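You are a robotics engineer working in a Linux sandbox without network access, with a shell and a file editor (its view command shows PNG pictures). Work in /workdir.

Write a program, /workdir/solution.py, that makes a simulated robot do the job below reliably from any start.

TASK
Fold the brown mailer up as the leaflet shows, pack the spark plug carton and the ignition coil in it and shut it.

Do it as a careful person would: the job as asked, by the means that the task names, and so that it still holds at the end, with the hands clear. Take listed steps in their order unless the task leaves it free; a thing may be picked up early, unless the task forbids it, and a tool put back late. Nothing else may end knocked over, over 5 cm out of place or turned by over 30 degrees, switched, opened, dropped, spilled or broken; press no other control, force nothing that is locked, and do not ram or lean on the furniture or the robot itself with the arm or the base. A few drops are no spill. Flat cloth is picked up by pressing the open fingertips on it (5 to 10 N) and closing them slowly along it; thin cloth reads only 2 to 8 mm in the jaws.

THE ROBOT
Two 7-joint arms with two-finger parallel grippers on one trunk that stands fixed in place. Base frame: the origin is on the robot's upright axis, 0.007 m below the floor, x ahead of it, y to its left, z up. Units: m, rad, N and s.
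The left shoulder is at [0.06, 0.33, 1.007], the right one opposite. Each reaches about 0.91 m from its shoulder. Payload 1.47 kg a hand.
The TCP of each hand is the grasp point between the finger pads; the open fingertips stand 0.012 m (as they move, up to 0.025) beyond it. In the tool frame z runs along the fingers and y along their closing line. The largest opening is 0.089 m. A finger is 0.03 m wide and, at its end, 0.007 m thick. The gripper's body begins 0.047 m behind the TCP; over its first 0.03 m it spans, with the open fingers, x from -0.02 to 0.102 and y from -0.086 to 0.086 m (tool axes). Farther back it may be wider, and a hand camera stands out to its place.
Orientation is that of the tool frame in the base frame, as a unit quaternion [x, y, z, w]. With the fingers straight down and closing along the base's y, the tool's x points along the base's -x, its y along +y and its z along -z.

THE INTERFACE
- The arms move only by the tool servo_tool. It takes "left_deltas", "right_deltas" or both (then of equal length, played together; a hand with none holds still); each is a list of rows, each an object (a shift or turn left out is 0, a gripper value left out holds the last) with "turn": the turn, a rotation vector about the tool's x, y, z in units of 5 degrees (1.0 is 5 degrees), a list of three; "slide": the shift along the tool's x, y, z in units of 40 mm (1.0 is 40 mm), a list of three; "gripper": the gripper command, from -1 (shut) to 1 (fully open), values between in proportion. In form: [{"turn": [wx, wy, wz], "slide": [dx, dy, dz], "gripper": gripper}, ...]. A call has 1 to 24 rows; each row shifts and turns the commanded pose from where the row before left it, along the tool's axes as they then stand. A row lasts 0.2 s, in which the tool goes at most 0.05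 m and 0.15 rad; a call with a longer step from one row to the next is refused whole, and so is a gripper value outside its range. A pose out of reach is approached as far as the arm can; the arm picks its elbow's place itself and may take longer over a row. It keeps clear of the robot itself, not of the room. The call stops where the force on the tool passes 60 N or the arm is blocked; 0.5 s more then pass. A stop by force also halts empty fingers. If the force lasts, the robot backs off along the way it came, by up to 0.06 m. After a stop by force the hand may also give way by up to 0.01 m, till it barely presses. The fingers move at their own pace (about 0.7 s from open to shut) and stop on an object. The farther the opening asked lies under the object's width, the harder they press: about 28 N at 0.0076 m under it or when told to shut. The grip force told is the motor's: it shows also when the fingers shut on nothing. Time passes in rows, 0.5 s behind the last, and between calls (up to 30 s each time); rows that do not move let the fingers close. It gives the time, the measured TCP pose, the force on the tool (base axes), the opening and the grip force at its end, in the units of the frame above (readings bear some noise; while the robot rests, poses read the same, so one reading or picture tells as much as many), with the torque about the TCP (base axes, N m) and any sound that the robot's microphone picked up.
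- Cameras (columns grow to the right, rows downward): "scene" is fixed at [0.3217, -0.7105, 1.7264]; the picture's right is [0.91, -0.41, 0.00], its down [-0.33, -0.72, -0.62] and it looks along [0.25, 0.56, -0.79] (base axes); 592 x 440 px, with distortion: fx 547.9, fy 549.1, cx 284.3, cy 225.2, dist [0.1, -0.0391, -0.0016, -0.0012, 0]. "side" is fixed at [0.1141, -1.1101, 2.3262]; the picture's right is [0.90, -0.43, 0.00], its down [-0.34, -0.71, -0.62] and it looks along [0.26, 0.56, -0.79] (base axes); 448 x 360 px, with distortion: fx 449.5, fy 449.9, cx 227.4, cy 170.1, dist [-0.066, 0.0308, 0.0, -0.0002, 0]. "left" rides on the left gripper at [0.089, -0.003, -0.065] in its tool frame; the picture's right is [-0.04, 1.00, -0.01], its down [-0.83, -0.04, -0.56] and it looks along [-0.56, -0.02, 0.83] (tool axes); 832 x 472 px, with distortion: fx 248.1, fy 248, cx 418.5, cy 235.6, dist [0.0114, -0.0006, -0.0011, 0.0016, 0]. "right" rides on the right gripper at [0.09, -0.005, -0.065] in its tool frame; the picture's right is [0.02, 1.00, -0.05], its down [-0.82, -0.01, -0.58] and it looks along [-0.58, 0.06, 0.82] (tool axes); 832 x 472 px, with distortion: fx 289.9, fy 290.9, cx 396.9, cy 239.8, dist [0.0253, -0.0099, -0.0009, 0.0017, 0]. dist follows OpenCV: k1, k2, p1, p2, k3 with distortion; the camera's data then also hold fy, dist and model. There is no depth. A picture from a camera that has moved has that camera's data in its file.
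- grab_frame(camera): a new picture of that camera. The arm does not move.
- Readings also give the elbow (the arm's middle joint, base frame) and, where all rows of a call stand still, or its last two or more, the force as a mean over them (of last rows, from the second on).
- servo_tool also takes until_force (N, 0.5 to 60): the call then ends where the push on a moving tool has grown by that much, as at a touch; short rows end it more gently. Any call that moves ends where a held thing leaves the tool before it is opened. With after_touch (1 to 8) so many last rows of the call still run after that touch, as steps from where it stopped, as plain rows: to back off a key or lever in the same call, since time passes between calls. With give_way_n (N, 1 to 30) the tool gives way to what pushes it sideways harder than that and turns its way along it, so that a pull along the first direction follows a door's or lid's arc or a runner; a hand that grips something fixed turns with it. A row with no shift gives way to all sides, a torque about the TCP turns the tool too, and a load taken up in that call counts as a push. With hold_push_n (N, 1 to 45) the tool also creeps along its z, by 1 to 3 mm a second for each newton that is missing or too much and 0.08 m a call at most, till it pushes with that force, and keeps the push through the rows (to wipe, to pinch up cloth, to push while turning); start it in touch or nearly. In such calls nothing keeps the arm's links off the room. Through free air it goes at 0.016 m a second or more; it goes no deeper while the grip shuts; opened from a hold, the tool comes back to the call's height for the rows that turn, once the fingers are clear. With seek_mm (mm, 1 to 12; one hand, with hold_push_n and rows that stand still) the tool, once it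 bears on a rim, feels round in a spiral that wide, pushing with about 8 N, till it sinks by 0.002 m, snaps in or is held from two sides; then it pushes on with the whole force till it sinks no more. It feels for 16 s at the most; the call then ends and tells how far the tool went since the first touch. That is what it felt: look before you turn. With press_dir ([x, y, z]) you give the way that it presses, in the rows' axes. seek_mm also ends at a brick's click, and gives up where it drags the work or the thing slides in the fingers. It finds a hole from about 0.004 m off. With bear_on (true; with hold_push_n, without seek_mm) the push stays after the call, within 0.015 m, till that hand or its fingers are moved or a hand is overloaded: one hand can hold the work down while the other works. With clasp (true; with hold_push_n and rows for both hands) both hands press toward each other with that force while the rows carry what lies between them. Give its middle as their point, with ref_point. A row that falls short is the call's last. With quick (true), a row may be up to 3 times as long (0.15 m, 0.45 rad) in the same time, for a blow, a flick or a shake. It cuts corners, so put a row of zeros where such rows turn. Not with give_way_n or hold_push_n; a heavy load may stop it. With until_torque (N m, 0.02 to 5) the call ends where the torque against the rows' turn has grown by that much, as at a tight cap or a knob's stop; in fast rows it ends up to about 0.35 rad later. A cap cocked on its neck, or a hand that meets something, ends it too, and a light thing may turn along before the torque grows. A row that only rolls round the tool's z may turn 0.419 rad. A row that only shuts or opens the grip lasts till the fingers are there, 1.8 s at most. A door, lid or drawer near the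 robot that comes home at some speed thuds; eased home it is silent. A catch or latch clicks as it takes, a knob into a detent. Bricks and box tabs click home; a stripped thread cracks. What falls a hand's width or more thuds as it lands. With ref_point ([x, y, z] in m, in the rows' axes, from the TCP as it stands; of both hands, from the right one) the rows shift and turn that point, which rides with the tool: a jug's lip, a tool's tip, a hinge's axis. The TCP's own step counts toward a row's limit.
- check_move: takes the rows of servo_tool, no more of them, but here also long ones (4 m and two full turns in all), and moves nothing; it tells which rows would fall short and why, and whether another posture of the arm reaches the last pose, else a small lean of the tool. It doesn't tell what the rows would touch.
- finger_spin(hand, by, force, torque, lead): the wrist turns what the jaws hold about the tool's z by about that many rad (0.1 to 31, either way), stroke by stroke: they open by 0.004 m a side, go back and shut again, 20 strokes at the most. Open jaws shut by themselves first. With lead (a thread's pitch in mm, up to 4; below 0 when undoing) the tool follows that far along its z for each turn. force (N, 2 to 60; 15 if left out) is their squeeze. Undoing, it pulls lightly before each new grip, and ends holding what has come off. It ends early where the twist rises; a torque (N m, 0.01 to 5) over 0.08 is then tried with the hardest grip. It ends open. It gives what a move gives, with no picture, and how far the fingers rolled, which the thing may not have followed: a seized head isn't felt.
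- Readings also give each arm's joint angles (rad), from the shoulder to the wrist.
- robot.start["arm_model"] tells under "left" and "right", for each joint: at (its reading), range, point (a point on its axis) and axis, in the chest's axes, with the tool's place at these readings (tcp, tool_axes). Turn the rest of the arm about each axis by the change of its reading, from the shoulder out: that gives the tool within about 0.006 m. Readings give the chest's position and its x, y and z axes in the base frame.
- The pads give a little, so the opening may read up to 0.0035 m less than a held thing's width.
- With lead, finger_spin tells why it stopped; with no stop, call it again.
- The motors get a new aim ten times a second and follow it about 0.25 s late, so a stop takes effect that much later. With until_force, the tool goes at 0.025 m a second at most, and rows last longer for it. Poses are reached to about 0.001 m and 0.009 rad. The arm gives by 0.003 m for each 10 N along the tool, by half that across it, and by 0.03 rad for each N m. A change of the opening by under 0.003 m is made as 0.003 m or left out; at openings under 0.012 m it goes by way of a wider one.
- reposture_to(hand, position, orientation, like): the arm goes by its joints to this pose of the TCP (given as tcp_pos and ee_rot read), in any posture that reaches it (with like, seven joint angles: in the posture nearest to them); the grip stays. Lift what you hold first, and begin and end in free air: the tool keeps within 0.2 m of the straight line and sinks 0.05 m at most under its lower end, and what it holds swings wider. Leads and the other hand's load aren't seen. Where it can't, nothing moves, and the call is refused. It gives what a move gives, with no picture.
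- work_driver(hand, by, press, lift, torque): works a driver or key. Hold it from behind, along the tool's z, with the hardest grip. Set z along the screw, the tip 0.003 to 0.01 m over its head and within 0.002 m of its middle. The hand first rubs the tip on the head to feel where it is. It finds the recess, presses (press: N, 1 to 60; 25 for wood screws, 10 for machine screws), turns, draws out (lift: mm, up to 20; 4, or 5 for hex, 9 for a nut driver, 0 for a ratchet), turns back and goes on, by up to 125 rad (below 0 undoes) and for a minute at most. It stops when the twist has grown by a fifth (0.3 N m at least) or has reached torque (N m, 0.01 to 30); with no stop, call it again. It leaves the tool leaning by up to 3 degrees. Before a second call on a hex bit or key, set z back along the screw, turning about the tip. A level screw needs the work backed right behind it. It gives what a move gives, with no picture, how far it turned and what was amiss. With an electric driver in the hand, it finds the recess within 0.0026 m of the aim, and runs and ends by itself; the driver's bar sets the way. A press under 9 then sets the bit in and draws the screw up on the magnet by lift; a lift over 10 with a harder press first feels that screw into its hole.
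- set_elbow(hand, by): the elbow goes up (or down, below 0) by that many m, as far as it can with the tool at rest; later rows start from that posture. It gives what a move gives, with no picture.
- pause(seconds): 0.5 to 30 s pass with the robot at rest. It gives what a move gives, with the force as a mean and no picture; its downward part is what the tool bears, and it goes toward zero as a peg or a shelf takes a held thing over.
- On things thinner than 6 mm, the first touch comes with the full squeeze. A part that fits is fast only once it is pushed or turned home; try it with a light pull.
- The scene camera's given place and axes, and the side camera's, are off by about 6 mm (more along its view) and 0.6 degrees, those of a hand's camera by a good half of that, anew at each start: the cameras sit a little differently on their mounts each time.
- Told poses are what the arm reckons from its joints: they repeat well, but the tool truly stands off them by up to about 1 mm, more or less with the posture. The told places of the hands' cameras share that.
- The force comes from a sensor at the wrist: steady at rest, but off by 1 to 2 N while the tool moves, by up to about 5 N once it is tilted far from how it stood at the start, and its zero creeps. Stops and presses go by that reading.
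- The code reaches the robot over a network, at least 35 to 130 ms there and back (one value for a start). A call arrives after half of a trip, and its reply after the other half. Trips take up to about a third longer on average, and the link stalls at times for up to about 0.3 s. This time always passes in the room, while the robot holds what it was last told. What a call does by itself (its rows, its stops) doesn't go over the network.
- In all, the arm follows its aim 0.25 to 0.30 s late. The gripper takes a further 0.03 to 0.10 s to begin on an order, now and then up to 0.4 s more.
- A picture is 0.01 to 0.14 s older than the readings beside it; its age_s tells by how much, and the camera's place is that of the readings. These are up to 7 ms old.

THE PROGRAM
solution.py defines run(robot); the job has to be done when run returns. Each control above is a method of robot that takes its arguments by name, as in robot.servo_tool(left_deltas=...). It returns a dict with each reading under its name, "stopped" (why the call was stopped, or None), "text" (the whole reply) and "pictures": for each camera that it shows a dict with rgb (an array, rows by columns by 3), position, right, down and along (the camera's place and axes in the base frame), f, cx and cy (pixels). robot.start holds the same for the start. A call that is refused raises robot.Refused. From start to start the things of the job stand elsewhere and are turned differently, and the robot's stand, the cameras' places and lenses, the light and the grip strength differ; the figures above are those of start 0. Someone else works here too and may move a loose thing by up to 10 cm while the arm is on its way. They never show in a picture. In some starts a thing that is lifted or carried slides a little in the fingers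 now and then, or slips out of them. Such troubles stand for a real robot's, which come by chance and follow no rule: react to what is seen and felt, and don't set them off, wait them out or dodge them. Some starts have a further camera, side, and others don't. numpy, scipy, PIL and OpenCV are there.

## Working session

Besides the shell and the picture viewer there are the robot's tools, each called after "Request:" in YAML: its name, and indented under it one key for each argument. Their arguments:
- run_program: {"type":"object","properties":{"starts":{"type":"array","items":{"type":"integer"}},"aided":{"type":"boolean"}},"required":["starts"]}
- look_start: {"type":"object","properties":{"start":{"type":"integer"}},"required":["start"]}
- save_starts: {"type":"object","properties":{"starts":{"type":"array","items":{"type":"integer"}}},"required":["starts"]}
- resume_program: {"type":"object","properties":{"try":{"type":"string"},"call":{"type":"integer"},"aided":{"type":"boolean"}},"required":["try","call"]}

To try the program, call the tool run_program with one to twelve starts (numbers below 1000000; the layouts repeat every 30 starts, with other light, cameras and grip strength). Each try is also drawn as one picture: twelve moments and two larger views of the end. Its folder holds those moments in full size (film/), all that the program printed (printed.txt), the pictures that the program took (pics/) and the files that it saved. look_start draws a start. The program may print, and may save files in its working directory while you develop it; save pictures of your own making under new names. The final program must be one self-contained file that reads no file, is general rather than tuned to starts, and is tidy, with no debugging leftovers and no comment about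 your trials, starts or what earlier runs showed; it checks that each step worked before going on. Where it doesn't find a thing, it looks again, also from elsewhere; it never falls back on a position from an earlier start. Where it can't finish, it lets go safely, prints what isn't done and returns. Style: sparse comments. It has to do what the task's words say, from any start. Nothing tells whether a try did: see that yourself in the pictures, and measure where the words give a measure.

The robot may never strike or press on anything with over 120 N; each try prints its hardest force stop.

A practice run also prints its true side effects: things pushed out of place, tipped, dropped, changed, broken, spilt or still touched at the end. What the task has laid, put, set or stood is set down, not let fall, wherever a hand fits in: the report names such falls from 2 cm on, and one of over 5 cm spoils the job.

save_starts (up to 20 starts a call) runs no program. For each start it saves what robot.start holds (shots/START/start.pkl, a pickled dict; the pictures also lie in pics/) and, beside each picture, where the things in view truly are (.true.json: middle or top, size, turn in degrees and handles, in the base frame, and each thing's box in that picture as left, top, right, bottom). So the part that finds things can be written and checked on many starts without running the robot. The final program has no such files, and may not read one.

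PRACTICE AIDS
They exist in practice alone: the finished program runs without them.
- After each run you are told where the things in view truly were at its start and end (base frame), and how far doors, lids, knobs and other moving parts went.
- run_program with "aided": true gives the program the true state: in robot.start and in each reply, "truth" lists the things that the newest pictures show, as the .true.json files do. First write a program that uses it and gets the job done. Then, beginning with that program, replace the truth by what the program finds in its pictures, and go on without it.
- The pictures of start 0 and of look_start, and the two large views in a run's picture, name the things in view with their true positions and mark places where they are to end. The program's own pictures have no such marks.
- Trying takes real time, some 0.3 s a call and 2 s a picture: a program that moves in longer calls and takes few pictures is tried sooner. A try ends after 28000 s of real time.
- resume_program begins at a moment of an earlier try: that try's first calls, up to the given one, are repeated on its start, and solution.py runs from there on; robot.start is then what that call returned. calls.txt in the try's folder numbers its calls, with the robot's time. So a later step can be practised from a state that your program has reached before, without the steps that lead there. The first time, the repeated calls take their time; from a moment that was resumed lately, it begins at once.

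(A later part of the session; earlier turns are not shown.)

```bash
cd /workdir && cat dev/m3_fold.py
```

```text
class Job(Bench):
    """The folding. Places are in the mailer's frame, for the right hand; s mirrors them."""

    GOOD = {'front': (76, 110), 'back': (76, 110), 'front ear': (66, 110), 'back ear': (66, 110),
            'outer': (84, 100), 'tuck': (28, 75), 'wing': (80, 115)}

    def stands(self, *panels):
        limits = [self.GOOD.get(panel) or self.GOOD[panel[0]] for panel in panels]
        return all(low <= self.mailer[panel] <= high for panel, (low, high) in zip(panels, limits))

    def expect(self, *panels):
        self.inspect(*panels)
        if not self.stands(*panels):
            raise Trouble('the fold stands at ' + ' and '.join(f'{self.mailer[panel]:.0f}' for panel in panels) + ' degrees')

    def nearer_hand(self):
        return RIGHT if self.mailer['y'] < 30 else LEFT

    def folded(self, panel, angle):
        self.mailer[panel] = angle
        self.loose.add(panel)

    def hold(self, s, x, y, lean, above=10, gap=0):
        hands = self.hands
        at = lambda z: self.at(s, (x, y, z), 0, lean, gap, 14)
        hands.go(s, at(85))
        self.confirm()
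        hands.go(s, at(above))
        hands.go(s, at(-8), speed=15, until_force=6)
        hands.bear(s, 25)
        self.confirm()

    def hold_flap(self, s):
        self.hold(s, 185, -4, (12, 0), gap=64)

    def let_go(self, s):
        self.hands.go(s, self.hands.raised(s, 145))

    def under_front(self, s, hinge, angle, x):
        radius = hinge + 110.6
        lean = float(np.clip(25 - (angle - 20) / 2, 0, 25))
        y = hinge - radius * cos(angle) - 1.2 * sin(angle) + 14 * sin(lean)
        return self.at(s, (x, y, radius * sin(angle) - 14 * cos(lean)), 90, (0, -lean), 0, 15)

    def reach_under_front(self, s, x):
        pose = self.under_front(s, 0, 0, x)
        shift = lambda y, z: pose + np.r_[spin(self.box.yaw) @ [0, y], z, 0, 0, 0, 0]
        self.hands.go(s, shift(-14, 110), shift(-14, 32))
        if not self.hands.go(s, shift(-12, 9), shift(3, 0), until_force=10):
            raise Trouble('the finger did not get under the front wall')

    def crease_back(self, attempt, s=RIGHT):
        """Lifting the base against the back wall leaves the lid standing off the table, where a finger gets under it."""
        hands = self.hands
        if 'back' in self.loose:
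            self.resume(attempt, 'back')
        self.place_blank()
        self.park(s, 90)
        self.hold(-s, 40, 78, (18, 4), 35)
        self.reach_under_front(s, 55)
        self.folded('back', 21)
        hands.go(s, *[self.under_front(s, 56.2, a, 55) for a in steps(0, 60, 8)], settle=3 + 10 * attempt)
        hands.go(s, *[self.under_front(s, 56.2, a, 55) for a in steps(60, 15, 15)],
                 self.at(s, (55, -140, 60), 90, (0, -25), 0, 15), self.parked(s, 90))
        self.let_go(-s)
        self.inspect('back')
        if self.mailer['back'] < 14:
            raise Trouble('the lid has sprung back flat')

    def on_front(self, s, angle):
        return self.at(s, (40, -56.2 - 40 * cos(angle) - sin(angle), 1 + 40 * sin(angle) - cos(angle)), 90, corner=15)

    def fold_front(self, attempt, s=RIGHT):
        hands, top = self.hands, 156 + 3 * attempt
        self.resume(attempt, 'front')
        if self.stands('front'):
            return
        if self.mailer['front'] < 10 and misplacement(self.mailer.place(), self.work_place(True)) > 1.3:
            self.place_blank()
        self.park(s, 90)
        self.hold(-s, 45, 14, (14, 0), 35)
        self.reach_under_front(s, 40)
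        hands.go(s, *[self.under_front(s, -56.2, a, 40) for a in steps(0, 90, 10)], *[self.on_front(s, a) for a in steps(90, top, 10)])
        hands.wait(10 + 8 * attempt)
        truth(self, 'front over')  #DBG
        hands.go(s, *[self.on_front(s, a) for a in steps(top, 80, 15)],
                 self.at(s, (40, -100, 50), 90), self.at(s, (40, -100, 90), 90), self.parked(s, 90))
        self.let_go(-s)
        self.folded('front', 87)
        for side in NAME:
            self.folded(('front ear', side), -13)
        self.expect('front')

    def on_back(self, s, angle, x, radius, off, az, lean):
        along, normal = np.array([0, cos(angle), sin(angle)]), np.array([0, sin(angle), -cos(angle)])
        return self.box.against(s, [x, 56.2, 1.2] + radius * along + off * normal, normal, az, lean)

    def under_tuck(self, s, angle, out=0):
        x, lean = np.interp(angle, (22, 70, 98, 120), (68, 58, 58, 42)), np.interp(angle, (22, 70), (-14, 0))
        return self.on_back(s, angle, x + out, 185 + out / 5, 12, 180, (48, lean))

    def fold_back(self, attempt, s=RIGHT):
        hands = self.hands
        self.resume(attempt, 'back', 'lid')
        if self.stands('back'):
            return
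        self.park(s)
        self.hold(-s, 45, 14, (14, 0), 35)
        low = max(self.mailer['back'] - 3, 14)
        hands.go(s, self.under_tuck(s, low, 90) + [0, 0, max(110 - 2 * low, 0), 0, 0, 0, 0], self.under_tuck(s, low, 57))
        hands.go(s, self.under_tuck(s, low), *[self.under_tuck(s, a) for a in steps(low, 92, 8)], speed=120, settle=3)
        truth(self, 'b92', ('scene', NAME[s]))  #DBG
        low = max(low, 32)
        hands.go(s, *[self.under_tuck(s, a) for a in steps(92, low, 12)])
        self.folded('back', low + 5)
        self.let_go(-s)
        self.hold_flap(-s)
        hands.go(s, *[self.under_tuck(s, a) for a in steps(low, 120, 8)], speed=150)
        truth(self, 'b120', ('scene', NAME[s]))  #DBG
        hands.go(s, self.on_back(s, 135, 42, 150, 2, 180, (35, 0)), self.on_back(s, 135, 40, 100, 1, 90, (5, 5)),
                 self.on_back(s, 135, 40, 45, 1, 90, (0, 5)))
        hands.go(s, self.on_back(s, 157, 40, 36, 1, 90, (0, 5)), speed=40)
        hands.wait(10 + 8 * attempt)
        truth(self, 'back over')  #DBG
        hands.go(s, self.on_back(s, 120, 40, 40, 1, 90, (0, 5)), self.at(s, (60, 125, 50), 90, (15, 0)), speed=80)
        hands.go(s, self.at(s, (220, 125, 110), 90, (15, 0)), self.parked(s, 90))
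        self.let_go(-s)
        self.folded('back', 90)
        self.folded('lid', 2)
        for side in NAME:
            self.folded(('back ear', side), -20)
        self.expect('back')

    def on_front_wall(self, s, z, gap):
        return self.at(s, (45, -56.2, z), 0, (8, 0), gap)

    def pinch(self, s, low=28):
        hands = self.hands
        hands.go(s, self.at(s, (170, -70, 130), 0, (8, 0), 44), self.on_front_wall(s, 90, 44))
        self.confirm()
        hands.go(s, self.on_front_wall(s, 70, 44), self.on_front_wall(s, low, 44), self.on_front_wall(s, low, 0), speed=120, settle=3)
        if not 1 < hands.measured(s)[6] < 6:
            raise Trouble('the front wall is not between the fingers')
        self.mailer['front'] = 90
        self.confirm(20)

    def unpinch(self, s):
        hands = self.hands
        hands.go(s, np.r_[hands.pose[s][:6], 30], settle=1)
        hands.go(s, self.on_front_wall(s, 80, 30), self.at(s, (170, -70, 130), 0, (8, 0), 30))

    def resume(self, attempt, *panels):
        if attempt:
            self.look(*panels)
            self.inspect(*panels)

    def bring_in(self, attempt, *panels, aside=0, held_side=0):
        self.resume(attempt, *panels)
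        goal = self.work_place(False, held_side)
        goal[:2] = carried(goal, (aside, 0))
        for _ in range(3):
            if misplacement(self.mailer.place(), goal) < .9:
                return
            s = self.nearer_hand()
            self.pinch(s, 37)
            self.mailer.update(zip(('x', 'y', 'yaw'), goal))
            self.box = self.mailer.frame()
            self.hands.go(s, self.on_front_wall(s, 38, 0), speed=60)
            self.unpinch(s)
            self.inspect()
        raise Trouble('the mailer does not stay in its place')

    def on_ear(self, s, end, angle, z=37):
        radius = np.interp(angle, (90, 140), (31, 38))
        off = 2 + 6.5 * abs(cos(angle))
        x = 86.7 + radius * cos(angle) + off * sin(angle)
        y = end * (56.2 - radius * sin(angle) + off * cos(angle))
        swing = np.interp(angle, (40, 130), (0, 22 if end > 0 else 0))
        lean = np.interp(angle, (40, 130), (56, 50))
        return self.at(s, (x, y, z), 180 - swing, (lean * cos(swing), -lean * sin(swing)), 0, 15)

    def fold_ears(self, attempt, s):
        hands, ears = self.hands, {1: ('back ear', s), -1: ('front ear', s)}
        self.bring_in(attempt, *ears.values(), held_side=-s)
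        self.park(s)
        self.hold_flap(-s)
        for end, ear in ears.items():
            if not self.stands(ear):
                at = lambda x, y, z: self.at(s, (x, end * y, z), 180, (56, 0), 0, 15)
                hands.go(s, at(170, 0, 90), at(170, 105, 70), at(118, 105, 37), at(118, 64, 37))
                hands.go(s, *[self.on_ear(s, end, a) for a in steps(0, 150, 12)], speed=60)
                hands.wait(4 + 6 * attempt)
                hands.go(s, self.on_ear(s, end, 125, 42), self.on_ear(s, end, 110, 80), at(120, 0, 90), speed=100)
                self.folded(ear, 81)
                self.confirm()
        self.let_go(-s)
        self.expect(*ears.values())

    def rolled(self, s, angle, pivot):
        x, z = np.array([pivot, 0]) + spin(-angle) @ [45 - pivot, 28]
        return self.at(s, (x, -56.2, z), 0, (8 + angle, 0))

    def under_side(self, s, angle):
        lean = np.interp(angle, (30, 90), (50, 25))
        off = np.interp(angle, (20, 60), (9, 4))
        return self.at(s, (89.5 + 102 * cos(angle) + off * sin(angle), -15, 1.2 + 102 * sin(angle) - off * cos(angle)),
                       180, (lean, 0), 0, 15)

    def raise_side(self, s):
        """One hand tips the mailer by its front wall, so that the other gets under the side wall."""
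        hands = self.hands
        pivot = 90 if self.mailer['outer', -s] > 45 else 204
        roll = bearing([pivot + 204, 50])
        beside = lambda z: self.at(s, (225, -15, z), 180, (50, 0), 0, 15)
        hands.move({-s: [self.rolled(-s, roll, pivot)], s: [beside(90), beside(28)]}, settle=2)
        hands.go(s, self.under_side(s, 20))
        hands.go(-s, self.rolled(-s, 0, pivot), speed=60)
        hands.go(s, *[self.under_side(s, a) for a in steps(20, 100, 10)], speed=100, settle=3)
        truth(self, 'side up', ('scene', NAME[s]))  #DBG

    def inner_wall(self, angle, radius):
        """A point on the inner wall's face, and its normal, when it is bent over by this angle."""
        top = min(.75 * angle, 90)
        normal = np.array([cos(angle), 0, sin(angle)])
        hinge = np.array([89.5 - 6 * sin(top), 0, 55.6 + 6 * cos(top)])
        return hinge + radius * np.array([-sin(angle), 0, cos(angle)]) + 1.2 * normal, normal

    def over_side(self, s, angle):
        point, normal = self.inner_wall(angle, np.interp(angle, (40, 105), (27, 13)))
        return self.box.against(s, point - [0, 12, 0], normal, 180, (np.interp(angle, (20, 80), (35, 60)), 0))

    def lock_side(self, s):
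        """One hand backs the outer wall while the other sweeps the inner wall down until its tabs click."""
        hands = self.hands
        inside = lambda x, z: self.at(-s, (-x, 0, z), 0, (28, 0), 0, -15)
        sweep = lambda angle: inside(*self.inner_wall(angle, 33)[0][::2])
        beside = lambda x, z, corner: self.at(s, (x, -4, z), 180, (55, 0), 0, 15 * corner)
        hands.go(s, *[self.over_side(s, a) for a in steps(20, 115, 10)], speed=80)
        hands.go(-s, *[self.on_front_wall(-s, z, 30) for z in (28, 28, 80)], inside(20, 95), inside(48, 80), sweep(112))
        hands.go(s, beside(85, 62, -1), beside(112, 58, -1), beside(97, 46, 1), beside(91, 44, 1), speed=100)
        hands.clicks = 0
        hands.go(-s, *[sweep(a) for a in steps(112, 160, 10)], speed=50)
        for extra in (0, 3, 6):
            hands.go(s, beside(97, 46, 1), beside(91, 44, 1), speed=100) if extra else None
            hands.go(-s, inside(76, 22), inside(84, 27), inside(92 + extra, 29), speed=25, settle=2)
            hands.go(-s, inside(83.5, 26), inside(83.5, 26), inside(83.5, 14.5), speed=25, settle=2)
            truth(self, 'dragged', (NAME[s],))  #DBG
            hands.go(s, beside(96, 46, 1), beside(112, 58, -1))
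            if hands.clicks < 2:
                hands.go(s, beside(95, 64, -1), beside(83.5, 64, -1))
                hands.go(s, beside(83.5, 53.5 - extra, -1), speed=20, settle=2)
                hands.go(s, beside(85, 66, -1), beside(112, 60, -1))
            if hands.clicks >= 2:
                break
        hands.go(-s, inside(75, 25), inside(60, 110), self.at(-s, (120, -30, 130), 0, (20, 0)))

    def fold_side(self, attempt, s):
        self.bring_in(attempt)
        self.park(s)
        self.pinch(-s)
        self.raise_side(s)
        self.lock_side(s)
        for name in ('outer', 'top', 'inner', 'front ear', 'back ear'):
            self.mailer[name, s] = 90
            self.loose.discard((name, s))
        self.expect(('outer', s))

    def holds(self, name):
        """Whether the last pictures show the item in the mailer; notes on which side it lies."""
        floor = np.mgrid[-72:73:3, -48:49:3, 16:17].reshape(3, -1).T
        floor = floor[floor[:, 0] * self.packed['carton'] < -5] if name == 'coil' else floor
        points = self.box.point(floor)
        warmth = np.array([sample(view.warmth, view.project(points)) for view in self.seen])
        hidden = np.array([self.mailer.hides(view.camera()[0], points) for view in self.seen])
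        shown = (warmth < .7 if name == 'coil' else warmth > 1.47) & ~hidden
        log('holds', name, shown.sum(1))  #DBG
        if shown.sum() > 90:
            self.packed[name] = RIGHT if (shown @ floor[:, 0]).sum() > 0 else LEFT
        return name in self.packed

    def load(self, name):
        hands = self.hands
        self.stand_back()
        s, item, lean = self.pick(name)
        if lean != (10, 0):
            self.put_aside(s, name, item, lean, self.table.under(self.mailer, 90))
            s, item, lean = self.pick(name)
        gap, height = hands.pose[s][6], hands.pose[s][2] - self.mailer['z']
        hands.go(s, self.at(s, (260, -20, height), 215, (-8, -6), gap), self.at(s, (200, -20, height), 240, (-5, -9), gap), speed=150)
        self.confirm(25)
        x = -27 * s * self.packed['carton'] if self.packed else 30
        at = lambda y, z: self.at(s, (x, y, z), 270, (0, -10), gap)
        hands.go(s, *[self.at(s, (x, -20, z), 265, (0, -10), gap) for x, z in ((160, height), (135, 76))], at(-10, 76), at(0, 70), speed=120)
        hands.go(s, at(0, 30), until_force=5)
        self.set_down(s, at(min(53 - item['length'] / 2, 8), height - 33.6))
        hands.go(s, self.at(s, (110, -20, 95), 265, (0, -10), hands.pose[s][6]), self.parked(s, 180))

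    def pack(self, attempt, name):
        self.bring_in(attempt)
        if attempt and self.holds(name):
            return
        item = self.find(name)
        if self.crowding(self.choose_grip(item)[3]):
            self.inspect()
            self.bring_in(0, aside=-70 * np.sign(self.box.local(item.frame().origin)[0]))
        self.load(name)
        self.inspect()
        if not self.holds(name):
            raise Trouble(f'the {name} is not seen in the mailer')

    def through_wing(self, s, out, gap):
        return self.at(s, (69 + out * sin(70), 58, 108 + out * cos(70)), 180, (70, 0), gap)

    def on_tuck(self, s, angle, x):
        y, z = np.array([57, 165.3]) + spin(angle) @ [3.5, 38]
        return self.at(s, (x, y + 25, z - 2.3), 0, (15, 0), 44, 15)

    def fold_tuck(self, attempt):
        """The tuck flap is only creased lightly: its spring against the front wall is what keeps the lid shut."""
        hands = self.hands
        over = lambda *tip: self.at(s, tip, 0, (15, 0), 44)
        self.bring_in(attempt, 'tuck')
        if self.stands('tuck'):
            return
        s = self.nearer_hand()
        self.park(-s)
        hands.go(-s, self.at(-s, (200, 58, 160), 180, (60, 0), 40), self.through_wing(-s, 75, 40))
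        self.confirm()
        hands.go(-s, self.through_wing(-s, 0, 40), self.through_wing(-s, 0, 0), settle=3)
        hands.go(s, over(150, 10, 245), over(20, 100, 240), self.on_tuck(s, -20, 0))
        hands.go(s, *[self.on_tuck(s, a, 0) for a in steps(-20, 100 + 5 * attempt, 15)], speed=50)
        hands.go(s, over(0, 55, 230), over(170, 0, 220))
        hands.go(-s, *[self.through_wing(-s, out, 16) for out in (0, 0, 80)], self.parked(-s, 180))
        self.folded('tuck', 42)
        self.expect('tuck')

    def on_wing(self, s, angle):
        off = 2 + 6.5 * abs(cos(angle))
        return self.at(s, (80 + 35 * cos(angle) + off * sin(angle), 57 - 35 * sin(angle) + off * cos(angle), 103), 180,
                       (np.interp(angle, (20, 120), (45, 62)), 0), 0, 15)

    def fold_wing(self, attempt, s):
        hands, top = self.hands, 170 + 3 * attempt
        at = lambda x, y: self.at(s, (x, y, 103), 180, (45, 0), 0, 15)
        self.bring_in(attempt, ('wing', s))
        if self.stands(('wing', s)):
            return
        self.park(s)
        self.pinch(-s, 37)
        hands.go(s, at(142, 50), at(138, 80), at(116, 80))
        hands.go(s, *[self.on_wing(s, a) for a in steps(0, top, 12)], speed=60)
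        hands.wait(6 + 8 * attempt)
        truth(self, 'wing over', ('scene', NAME[s]))  #DBG
        hands.go(s, *[self.on_wing(s, a) for a in steps(top, 80, 20)], at(140, 10), speed=100)
        self.folded(('wing', s), 91)
        self.unpinch(-s)
        hands.go(s, self.parked(s, 180))
        self.expect(('wing', s))

    def astride(self, s, lid, tuck, slack=0):
        """One fingertip on the lid and the other on the tuck flap, when they stand at these angles."""
        lean = np.interp(lid, (45, 64), (0, 12))
        front = [0, 109.7] + spin(tuck) @ [3.5, np.interp(lid, (10, 50, 72), (36, 32, 22))]
        span = (3.5 - front[0]) / cos(lid - lean) + slack
        y, z = np.array([56.2, 55.6]) + spin(lid) @ front + spin(lean) @ [span / 2, -2.3]
        return self.at(s, (62, y, z), 0, (20, -lean), span - 4.6, 15)

    def on_lid(self, s, angle):
        y, z = np.array([56.2, 55.6]) + spin(angle) @ [3.5, 62] - spin(12) @ [32.3, 2.3]
        return self.at(s, (62, y, z), 0, (20, -12), 60, 15)

    def is_shut(self):
        """Just over a shut lid, each camera sees the table beyond the mailer's far end."""
        over = lambda s: self.box.point([(-80 * s, y, 75) for y in range(-30, 51, 4)])
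        return np.nanmean([sample(view.bare, view.project(over(s))) for s, view in zip(NAME, self.seen)]) > .85

    def shut_lid(self, attempt):
        hands = self.hands
        self.resume(attempt, 'lid')
        if self.mailer['lid'] > 25:
            if self.is_shut():
                return
            raise Trouble('the lid stands ajar')
        self.bring_in(0)
        s = self.nearer_hand()
        pin = lambda *tip: self.at(-s, tip, 270, (0, -6), 50, -15)
        over = lambda *tip: self.at(s, tip, 0, (20, 0), 44)
        self.park(-s)
        hands.go(-s, self.at(-s, (170, -70, 130), 200, (8, 0), 40), pin(110, -65, 110), pin(48, -52, 90))
        self.confirm()
        hands.go(-s, pin(48, -52, 66))
        if hands.go(-s, pin(48, -52, 46), speed=15, until_force=5):
            raise Trouble('the front wall was not felt')
        hands.bear(-s, 32)
        self.confirm()
        hands.go(s, over(170, 40, 230), over(55, 100, 240), self.on_tuck(s, -20, 62))
        hands.go(s, *[self.on_tuck(s, a, 62) for a in steps(-20, 80, 15)], self.astride(s, 8, 95, 8),
                 *[self.astride(s, a, min(117, 180 - a)) for a in steps(6, 72, 6)], speed=40)
        truth(self, 'lid 72', ('scene', NAME[-s]))  #DBG
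        hands.go(s, self.on_lid(s, 79), speed=30)
        hands.go(-s, pin(48, -58, 85), pin(110, -75, 110), self.at(-s, (170, -70, 130), 200, (8, 0), 40))
        hands.go(s, *[self.on_lid(s, a) for a in steps(79, 100, 6)], speed=20, settle=10)
        self.let_go(s)
        self.mailer.update(lid=91, tuck=88)
        self.loose.clear()
        self.inspect('lid')
        if not self.is_shut():
            raise Trouble('the lid does not stay shut')

    def retreat(self):
        """Lets go of whatever is held and draws the hands back."""
        hands = self.hands
        for s in NAME:
            if hands.carrying and hands.read(s, 'grip_force') > 3 and hands.measured(s)[6] > 12:
                self.set_down(s, hands.raised(s, self.mailer['z'] + 8 - hands.pose[s][2]))
        hands.carrying = False
        for s in sorted(NAME, key=lambda s: -hands.pose[s][2]):
            if self.table and hands.pose[s][2] < self.mailer['z'] + 220:
                gap = hands.measured(s)[6]
                hands.go(s, np.r_[hands.pose[s][:6], min(gap + 12, OPEN)], settle=2)
                hands.go(s, hands.pose[s] - np.r_[90 * axes(hands.pose[s])[:, 2], 0, 0, 0, 0], speed=80)
                hands.go(s, hands.raised(s, max(self.mailer['z'] + 150 - hands.pose[s][2], 0)))
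                self.step_aside(s, 200)
        if self.table:
            self.stand_back()

    def persist(self, name, stage):
        for attempt in range(5):
            try:
                stage(attempt)
                return True
            except (Trouble, self.hands.robot.Refused) as trouble:
                print(f'{name}: {trouble}')
            try:
                self.retreat()
            except (Trouble, self.hands.robot.Refused) as trouble:
                print(f'drawing back: {trouble}')
                log('RETREAT', trouble)  #DBG
        return False

    def stages(self):
        yield 'find the mailer', self.survey
        yield 'crease the back wall', self.crease_back
        yield 'fold the front wall', self.fold_front
        yield 'fold the back wall', self.fold_back
        for s in (RIGHT, LEFT):
            yield f'fold the {NAME[s]} ears', partial(self.fold_ears, s=s)
        for s in (LEFT, RIGHT):
            yield f'fold the {NAME[s]} side wall', partial(self.fold_side, s=s)
        for name in ('carton', 'coil'):
            yield f'pack the {name}', partial(self.pack, name=name)
        yield 'fold the tuck flap', self.fold_tuck
        for s in (RIGHT, LEFT):
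            yield f'fold the {NAME[s]} wing', partial(self.fold_wing, s=s)
        yield 'shut the lid', self.shut_lid
```

```bash
cd /workdir && cat dev/m0_motion.py dev/m4_run.py dev/dbg.py mk.py
```

```text
import re
from functools import partial

import cv2
import numpy as np
from scipy import ndimage
from scipy.spatial.transform import Rotation

RIGHT, LEFT = 1, -1
NAME = {RIGHT: 'right', LEFT: 'left'}
SHOULDER = {RIGHT: np.array([60., -330.]), LEFT: np.array([60., 330.])}
OPEN = 88.8
WRIST = 271  # behind the fingertips
STAND = 170  # the front of the plate that carries the arms


class Trouble(Exception):
    """A step did not work."""


def unit(v):
    v = np.asarray(v, float)
    return v / np.linalg.norm(v)


def sin(deg):
    return np.sin(np.radians(deg))


def cos(deg):
    return np.cos(np.radians(deg))


def bearing(v):
    return np.degrees(np.arctan2(v[1], v[0]))


def wrap(deg):
    return (deg + 180) % 360 - 180


def turn(rotvec):
    return cv2.Rodrigues(np.radians(np.asarray(rotvec, float)))[0]


def spin(deg):
    return np.array([[cos(deg), -sin(deg)], [sin(deg), cos(deg)]])


def steps(a, b, size):
    return np.linspace(a, b, int(abs(b - a) / size) + 2)[1:]


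def axes(pose):
    return turn([-pose[5], pose[4], 0]) @ turn([0, 0, pose[3]]) @ np.diag([1., -1., -1.])


def tip_length(gap):
    return np.sqrt(55 ** 2 - (gap / 2 - 9) ** 2) - 29.9


def tcp(pose):
    return pose[:3] - axes(pose)[:, 2] * tip_length(pose[6])


class Arm:
    def __init__(self, model, chest):
        self.at, self.range = np.array(model['at']), np.array(model['range'])
        self.points = np.array(model['point']) + chest
        self.axis = np.array([unit(a) for a in model['axis']])
        self.tcp = np.array(model['tcp']) + chest
        self.tool = Rotation.from_matrix(np.array(model['tool_axes']).T).as_matrix()

    def forward(self, q):
        turns = Rotation.from_rotvec(self.axis * (q - self.at)[:, None]).as_matrix()
        R, shift, points, axis = np.eye(3), np.zeros(3), np.zeros((7, 3)), np.zeros((7, 3))
        for i in range(7):
            points[i], axis[i] = R @ self.points[i] + shift, R @ self.axis[i]
            R = R @ turns[i]
            shift = points[i] - R @ self.points[i]
        return R @ self.tcp + shift, R @ self.tool, points, axis

    def toward(self, q, pose, rounds, free=1):
        goal, R = tcp(pose) / 1000, axes(pose)
        for _ in range(rounds):
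            p, tool, points, axis = self.forward(q)
            error = np.r_[goal - p, .3 * cv2.Rodrigues(R @ tool.T)[0].ravel()]
            if np.linalg.norm(error) < 1e-3:
                break
            J = np.vstack([np.cross(axis, p - points).T, .3 * axis.T]) * free
            step = J.T @ np.linalg.solve(J @ J.T + 1e-4 * np.eye(6), error)
            q = q + step * min(1, .4 / abs(step).max())
        return q

    def postures(self, pose):
        """Sets of joint angles for a pose, with the upper arm turned more or less."""
        heading = np.radians(bearing(pose[:3] / 1000 - self.points[0])) * self.axis[0, 2]
        for swivel in np.linspace(-1.5, .3, 7):
            q = self.toward(np.array([heading - swivel, 0, swivel, 2, 0, 1.1, 0]), pose, 25, np.arange(7) != 2)
            q[6] = np.radians(wrap(np.degrees(q[6])))
            yield np.clip(q, *self.range.T)

    def housing(self, q, poses):
        """Where the side of the elbow's housing goes while the servo follows these poses."""
        for pose in poses:
            q = self.toward(q, pose, 4)
            _, _, points, axis = self.forward(q)
            yield points[3] * 1000 + 80 * axis[3]


class Hands:
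    def __init__(self, robot):
        self.robot, self.reply, self.clicks, self.carrying, self.pose = robot, robot.start, 0, False, {}
        self.arm = {s: Arm(self.reply['arm_model'][NAME[s]], self.reply['chest position']) for s in NAME}
        self.pose = {s: self.measured(s) for s in NAME}
        self.room, self.free_height = lambda points: 450 - points[:, 1], 900

    def read(self, s, what):
        return np.array(self.reply[f'{NAME[s]}_{what}'], float)

    def measured(self, s):
        R = Rotation.from_quat(self.read(s, 'ee_rot')).as_matrix()
        gap = float(np.clip(self.read(s, 'width') * 1000, 0, OPEN))
        flat = np.hypot(R[0, 2], R[1, 2]) + 1e-12
        lean = -R[:2, 2] / flat * bearing([-R[2, 2], flat])
        az = bearing(turn([lean[1], -lean[0], 0]) @ R[:, 0])
        tip = self.read(s, 'tcp_pos') * 1000 + R[:, 2] * tip_length(gap)
        near = self.pose[s][3] if self.pose else bearing(tip[:2] - SHOULDER[s]) - s * np.degrees(self.read(s, 'joint angles')[6])
        return np.r_[tip, near + wrap(az - near), lean, gap]

    def rows(self, ways, speed):
        count = max(map(len, ways.values()))
        at, out = {s: self.pose[s] for s in ways}, []
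        for k in range(count):
            to = {s: way[min(k, len(way) - 1)] for s, way in ways.items()}
            need = 0
            for s in ways:
                d = to[s] - at[s]
                far = max(np.linalg.norm(d[:3]), np.linalg.norm(tcp(to[s]) - tcp(at[s])))
                need = max(need, far / (.2 * speed), np.linalg.norm(d[3:6]) / 7.5, abs(d[6]) / 20)
            n = int(need) + 1
            out += [{s: at[s] + (to[s] - at[s]) * i / n for s in ways} for i in range(1, n + 1)]
            at = to
        return out

    def move(self, ways, speed=200, settle=0, **options):
        rows = self.rows(ways, speed)
        if LEFT in ways and self.pose[LEFT][2] > self.free_height:
            self.spare_wall([row[LEFT] for row in rows])
        rows += rows[-1:] * settle
        while rows:
            deltas = {s: [] for s in ways}
            for row in rows[:24]:
                for s, to in row.items():
                    R = axes(self.pose[s])
                    delta = {'slide': (R.T @ (tcp(to) - tcp(self.pose[s])) / 40).tolist(),
                             'turn': (Rotation.from_matrix(R.T @ axes(to)).as_rotvec(degrees=True) / 5).tolist()}
                    if abs(to[6] - self.pose[s][6]) > 1e-6:
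                        delta['gripper'] = float(np.clip(2 * to[6] / OPEN - 1, -1, 1))
                    deltas[s].append(delta)
                    self.pose[s] = to
            self.reply = self.robot.servo_tool(**{NAME[s] + '_deltas': d for s, d in deltas.items()}, **options)
            trace(self, ways, options)  #DBG
            stopped = self.reply['stopped']
            self.clicks += sum(line.count('click') for line in self.reply['text'].split('\n') if line.startswith('heard'))
            for s in ways:
                self.track(s, stopped, options)
            if not stopped:
                rows = rows[24:]
            elif 'left the tool' in stopped and not self.carrying:
                row = re.search(r'row (\d+)', stopped)
                rows = rows[int(row[1]) - 1 if row else min(len(rows), 24) - 1:]
            elif 'until_force' in options and 'left the tool' not in stopped:
                return False
            else:
                raise Trouble(f'a move was stopped: {stopped}')
        return True

    def track(self, s, stopped, options):
        """Rows are relative, so the pose last commanded has to be kept known."""
        error = np.r_[(self.measured(s) - self.pose[s])[:6], 0]
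        free = np.linalg.norm(self.read(s, 'wrist_force')) < 3.5
        if stopped or free and np.linalg.norm(error) > 2.5:
            self.pose[s] = self.pose[s] + error
        elif 'hold_push_n' in options:
            self.pose[s] = self.pose[s] + error - np.r_[self.read(s, 'wrist_force') * [.15, .15, .3], 0, 0, 0, 0]

    def awkwardness(self, s, q, poses):
        room = self.room(np.array(list(self.arm[s].housing(q, poses))))
        missed = np.linalg.norm(self.arm[s].forward(q)[0] * 1000 - tcp(poses[0]))
        return max(70 - room.min(), 0) + max(90 - room[-1], 0) + 8 * abs(q[2]) + 10 * max(missed - 8, 0)

    def reposture(self, s, pose, like):
        pose = np.r_[pose[:6], self.pose[s][6]]
        try:
            self.reply = self.robot.reposture_to(hand=NAME[s], position=(tcp(pose) / 1000).tolist(), like=like.tolist(),
                                                 orientation=Rotation.from_matrix(axes(pose)).as_quat().tolist())
        except self.robot.Refused as refusal:
            log('refused', s, pose, like, refusal)  #DBG
            return
        self.pose[s] = pose
        trace(self, [s], 'R')  #DBG
        self.track(s, self.reply['stopped'], {})

    def spare_wall(self, poses):
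        """Before a move through free air, sets the left elbow so that it stays off the wall."""
        cost = partial(self.awkwardness, LEFT, poses=[self.pose[LEFT]] + poses)
        now = cost(self.read(LEFT, 'joint angles'))
        if now > 20:
            like = min(self.arm[LEFT].postures(self.pose[LEFT]), key=cost)
            if cost(like) < now - 15:
                self.reposture(LEFT, self.pose[LEFT], like)

    def swing(self, s, pose):
        """Goes by the joints, which also resets an elbow that has wandered."""
        like = min(self.arm[s].postures(pose), key=partial(self.awkwardness, s, poses=[pose]))
        if abs(self.read(s, 'joint angles') - like).max() > .2:
            self.reposture(s, pose, like)
        if abs(pose - self.pose[s]).max() > .1:
            self.go(s, pose)

    def go(self, s, *poses, **options):
        return self.move({s: poses}, **options)

    def raised(self, s, by):
        return self.pose[s] + [0, 0, by, 0, 0, 0, 0]

    def bear(self, s, force):
        down = unit(np.r_[.3 * unit(SHOULDER[s] - self.pose[s][:2]), -1])
        self.go(s, self.pose[s], settle=4, hold_push_n=force, bear_on=True,
                press_dir=(axes(self.pose[s]).T @ down).tolist())

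    def wait(self, seconds):
        self.reply = self.robot.pause(seconds=seconds)


class Frame:
    """The mailer's axes: x to its right, y toward its lid, z up from the table."""

    def __init__(self, origin, yaw):
        self.origin, self.yaw = np.array(origin, float), yaw

    def point(self, p):
        return self.origin + np.asarray(p, float) @ turn([0, 0, self.yaw]).T

    def local(self, p):
        return (np.asarray(p, float) - self.origin) @ turn([0, 0, self.yaw])

    def pose(self, s, tip, az=0, lean=(0, 0), gap=0, corner=0):
        """A pose given for the right hand and mirrored for the left one; at full stretch it leans toward the shoulder."""
        pose = np.r_[self.point([s * tip[0], tip[1], tip[2]]), self.yaw + 90 + s * (az - 90),
                     spin(self.yaw) @ [s * lean[0], lean[1]], gap]
        wrist = (pose[:3] - axes(pose) @ [corner, 0, WRIST])[:2] - SHOULDER[s]
        pose[4:6] -= unit(wrist) * np.clip((np.linalg.norm(wrist) - 702) / 4, 0, 12)
        pose[:3] -= corner * axes(pose)[:, 0]
        return pose

    def against(self, s, point, normal, az=0, lean=(0, 0)):
        """The pose in which the shut fingertips just touch a face."""
        pose = self.pose(s, point, az, lean)
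        normal = turn([0, 0, self.yaw]) @ unit([s * normal[0], normal[1], normal[2]])
        pose[:3] += normal * (abs(normal @ axes(pose)) @ [13.7, 4.2, -2.3] + 2.3)
        return pose



def run(robot):
    job = Job(robot)
    stages = list(job.stages())
    for k, (name, stage) in enumerate(stages):
        if not job.persist(name, stage):
            print('Not done:', ', '.join(name for name, _ in stages[k:]))
            return
    print('The mailer is folded, packed and shut.')


import pickle, traceback
LOG, TR, REC = open('log.txt', 'w'), open('trace.txt', 'w'), open('looks.pkl', 'wb')
JOB = []
def log(*a):
    print(*[np.round(x, 1).tolist() if isinstance(x, (np.ndarray, float, np.number)) else x for x in a], file=LOG); LOG.flush()
def trace(h, ways, options):
    r = h.reply
    ex = [l for l in r['text'].split('\n') if not l.startswith(('clock', 'left_', 'right_', 'chest', 'stops so', 'left joints', 'right joints'))]
    ex = [l for l in ex if 'force on the tool changed' not in l and ('left the tool' not in l or h.carrying)]
    if ex: log('  !', r['clock'], ex)
    b = JOB[0].box if JOB and getattr(JOB[0], 'box', None) else Frame([0, 0, 0], 0)
    f = lambda v, n=0: ' '.join('%.*f' % (n, x) for x in v)
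    for s in ways:
        m = h.measured(s)
        print(h.robot.n, '%.1f' % r['clock'], NAME[s][0], 'tip', f(b.local(m[:3]), 1), '| err', f((m - h.pose[s])[:3] @ turn([0, 0, b.yaw]), 1), f((m - h.pose[s])[3:6]), '| F', f(h.read(s, 'wrist_force') @ turn([0, 0, b.yaw]), 1),
              '| w %.1f' % m[6], '| q', f(h.read(s, 'joint angles'), 1), '| el %.2f' % h.read(s, 'elbow')[1], 'STOP' if r['stopped'] else '', 'R' * (options == 'R'), file=TR)
    TR.flush()
TRUE = {'front': 'front wall', 'back': 'back wall', 'lid': 'lid', 'tuck': 'tuck flap'}
for _s in NAME:
    for _k, _n in (('front ear',) * 2, ('back ear',) * 2, ('outer', 'outer wall'), ('top', 'wall top'), ('inner', 'inner wall'), ('wing', 'lid wing')):
        TRUE[_k, _s] = NAME[_s] + ' ' + _n
short = lambda n: ''.join(w[0] for w in n.split())
class Counter:
    def __init__(self, robot, n=0): self.r = robot; self.n = n; self.pics = 0; self.start = robot.start; self.Refused = robot.Refused; self.T = {}; self.fresh = {}; self.note(robot.start)
    def note(self, r):
        if r.get('truth'):
            new = {t['name'].replace('brown mailer ', ''): t for t in r['truth']}
            self.T.update(new); self.fresh.update(new)
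    def __getattr__(self, k):
        def f(**a):
            self.n += 1; self.pics += k == 'grab_frame'
            r = getattr(self.r, k)(**a)
            if k == 'grab_frame': self.note(r)
            else: self.fresh = {}
            return r
        return f
SAID = {}
def truth(job, tag='', cams=('scene',)):
    r = job.hands.robot
    if not r.T or not hasattr(job, 'box'): return
    for c in cams: r.grab_frame(camera=c)
    A = {short(n): t['now'] for n, t in r.fresh.items() if t.get('now') is not None and abs(t['now'] - SAID.get(short(n), 0)) > 2}
    SAID.update(A); m = r.T['brown mailer']
    log('  ', tag, r.n, 'off', job.box.local(np.array(m['centre']) * 1000) - [0, 0, 1.2], wrap(m['yaw'] - job.box.yaw), m.get('tilt') or '', ' '.join('%s=%.0f' % kv for kv in sorted(A.items())))
def state(job):
    return dict(spans={s: float(t) for s, t in job.spans.items()}, tints={s: t and float(t) for s, t in job.tints.items()}, hands=[job.hands.measured(s).tolist() for s in NAME], mailer=dict(job.mailer), loose=set(job.loose), mounts={s: m.tolist() for s, m in job.mounts.items()}, items={n: dict(i) for n, i in job.items.items()}, packed=dict(job.packed),
                table=(job.table.frame.origin.tolist(), job.table.frame.yaw, job.table.length, job.table.depth) if job.table else None)
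def record(job, kind, before, **more):
    r = job.hands.robot
    pickle.dump(dict(kind=kind, call=r.n, pics=r.pics, before=before, after=state(job), truth=dict(r.T), fresh=list(r.fresh), **more), REC); REC.flush()
_look = Bench.look
def look(self, *panels):
    before = state(self); r = self.hands.robot
    try:
        moved = _look(self, *panels)
    except Trouble:
        log('LOOKFAIL', r.n); raise
    finally:
        record(self, 'look', before, by=traceback.extract_stack()[-2].name, panels=panels)
    if r.T: truth(self, 'look %.0f %d/%d' % (moved, *self.mailer.agreement(self.seen)), ())
    elif moved > 12 or self.mailer.agreement(self.seen)[1] > 8: log('seen', r.n, 'moved', moved, '%d/%d' % self.mailer.agreement(self.seen))
    for p in panels:
        t = r.fresh[TRUE[p]]['now'] if TRUE[p] in r.fresh else None
        log('   measure', short(TRUE[p]), '%.0f' % self.mailer[p] + ('' if t is None else '/%.0f' % t))
        if LENIENT: self.mailer[p] = before['mailer'][p] if t is None else t
    return moved
Bench.look = look
def restore(job, st):
    job.mailer.update(st['mailer']); job.loose = st['loose']; job.tints = st.get('tints', job.tints); job.spans = st.get('spans', job.spans); job.packed = st['packed']; job.box = job.mailer.frame()
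    for s in NAME: job.mounts[s][:] = st['mounts'][s]; job.hands.pose[s][6] *= job.hands.pose[s][6] > 3
    job.items = {n: Item(**v) for n, v in st['items'].items()}
    t = job.table = Table.__new__(Table); t.frame = Frame(*st['table'][:2]); t.length, t.depth = st['table'][2:]; t.site = t.choose_site()
    t.room = np.float32(np.maximum(450 - t.inside(t.GRID)[1], 0))
    job.mind_wall()
_init, _stages = Job.__init__, Job.stages
def init(self, robot):
    _init(self, Counter(robot, RESUME['call'] if RESUME else 0)); JOB.append(self)
    if RESUME: restore(self, RESUME['after'])
def stages(job):
    def logged(k, name, stage, attempt):
        log('STAGE', '%d%s' % (k, "'" * attempt), name, 'call', job.hands.robot.n, 't', job.hands.reply['clock']); record(job, 'stage', None, k=k)
        try: stage(attempt)
        except Exception as e:
            log('FAILED', job.hands.robot.n, traceback.format_exc()[-600:] if not isinstance(e, Trouble) else e); truth(job, 'failed', ('scene',)); raise
        if k == len(full) - 1: log('DONE', job.hands.reply['clock'])
    full = list(_stages(job))
    return [(name, partial(logged, k, name, stage)) for k, (name, stage) in enumerate(full) if (RESUME['k'] if RESUME else 0) <= k < UNTIL]
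Job.__init__, Job.stages = init, stages
"""mk.py main [until] [run stage]: builds a development solution.py"""
import sys,pickle,py_compile,glob
main=sys.argv[1]; until=int(sys.argv[2]) if len(sys.argv)>2 else 99; res=None
def records(d):
    f=open(d+'/looks.pkl','rb')
    while True:
        try: yield pickle.load(f)
        except EOFError: return
if len(sys.argv)>3:
    r=[r for r in records('runs/'+sys.argv[3]) if r['kind']=='stage' and r['k']==int(sys.argv[4])][0]
    res={k:r[k] for k in ('call','k','after')}; print('resume',sys.argv[3],'call',r['call'])
s=''.join(open(f'dev/{f}.py').read() for f in ('m0_motion','m1_sight','m1b_push','m2_bench','m3_fold','m4_run','dbg'))
open('solution.py','w').write(s+f'RESUME = {res!r}\nUNTIL = {until}\n'+open(f'dev/{main}.py').read()); py_compile.compile('solution.py',doraise=True)
```

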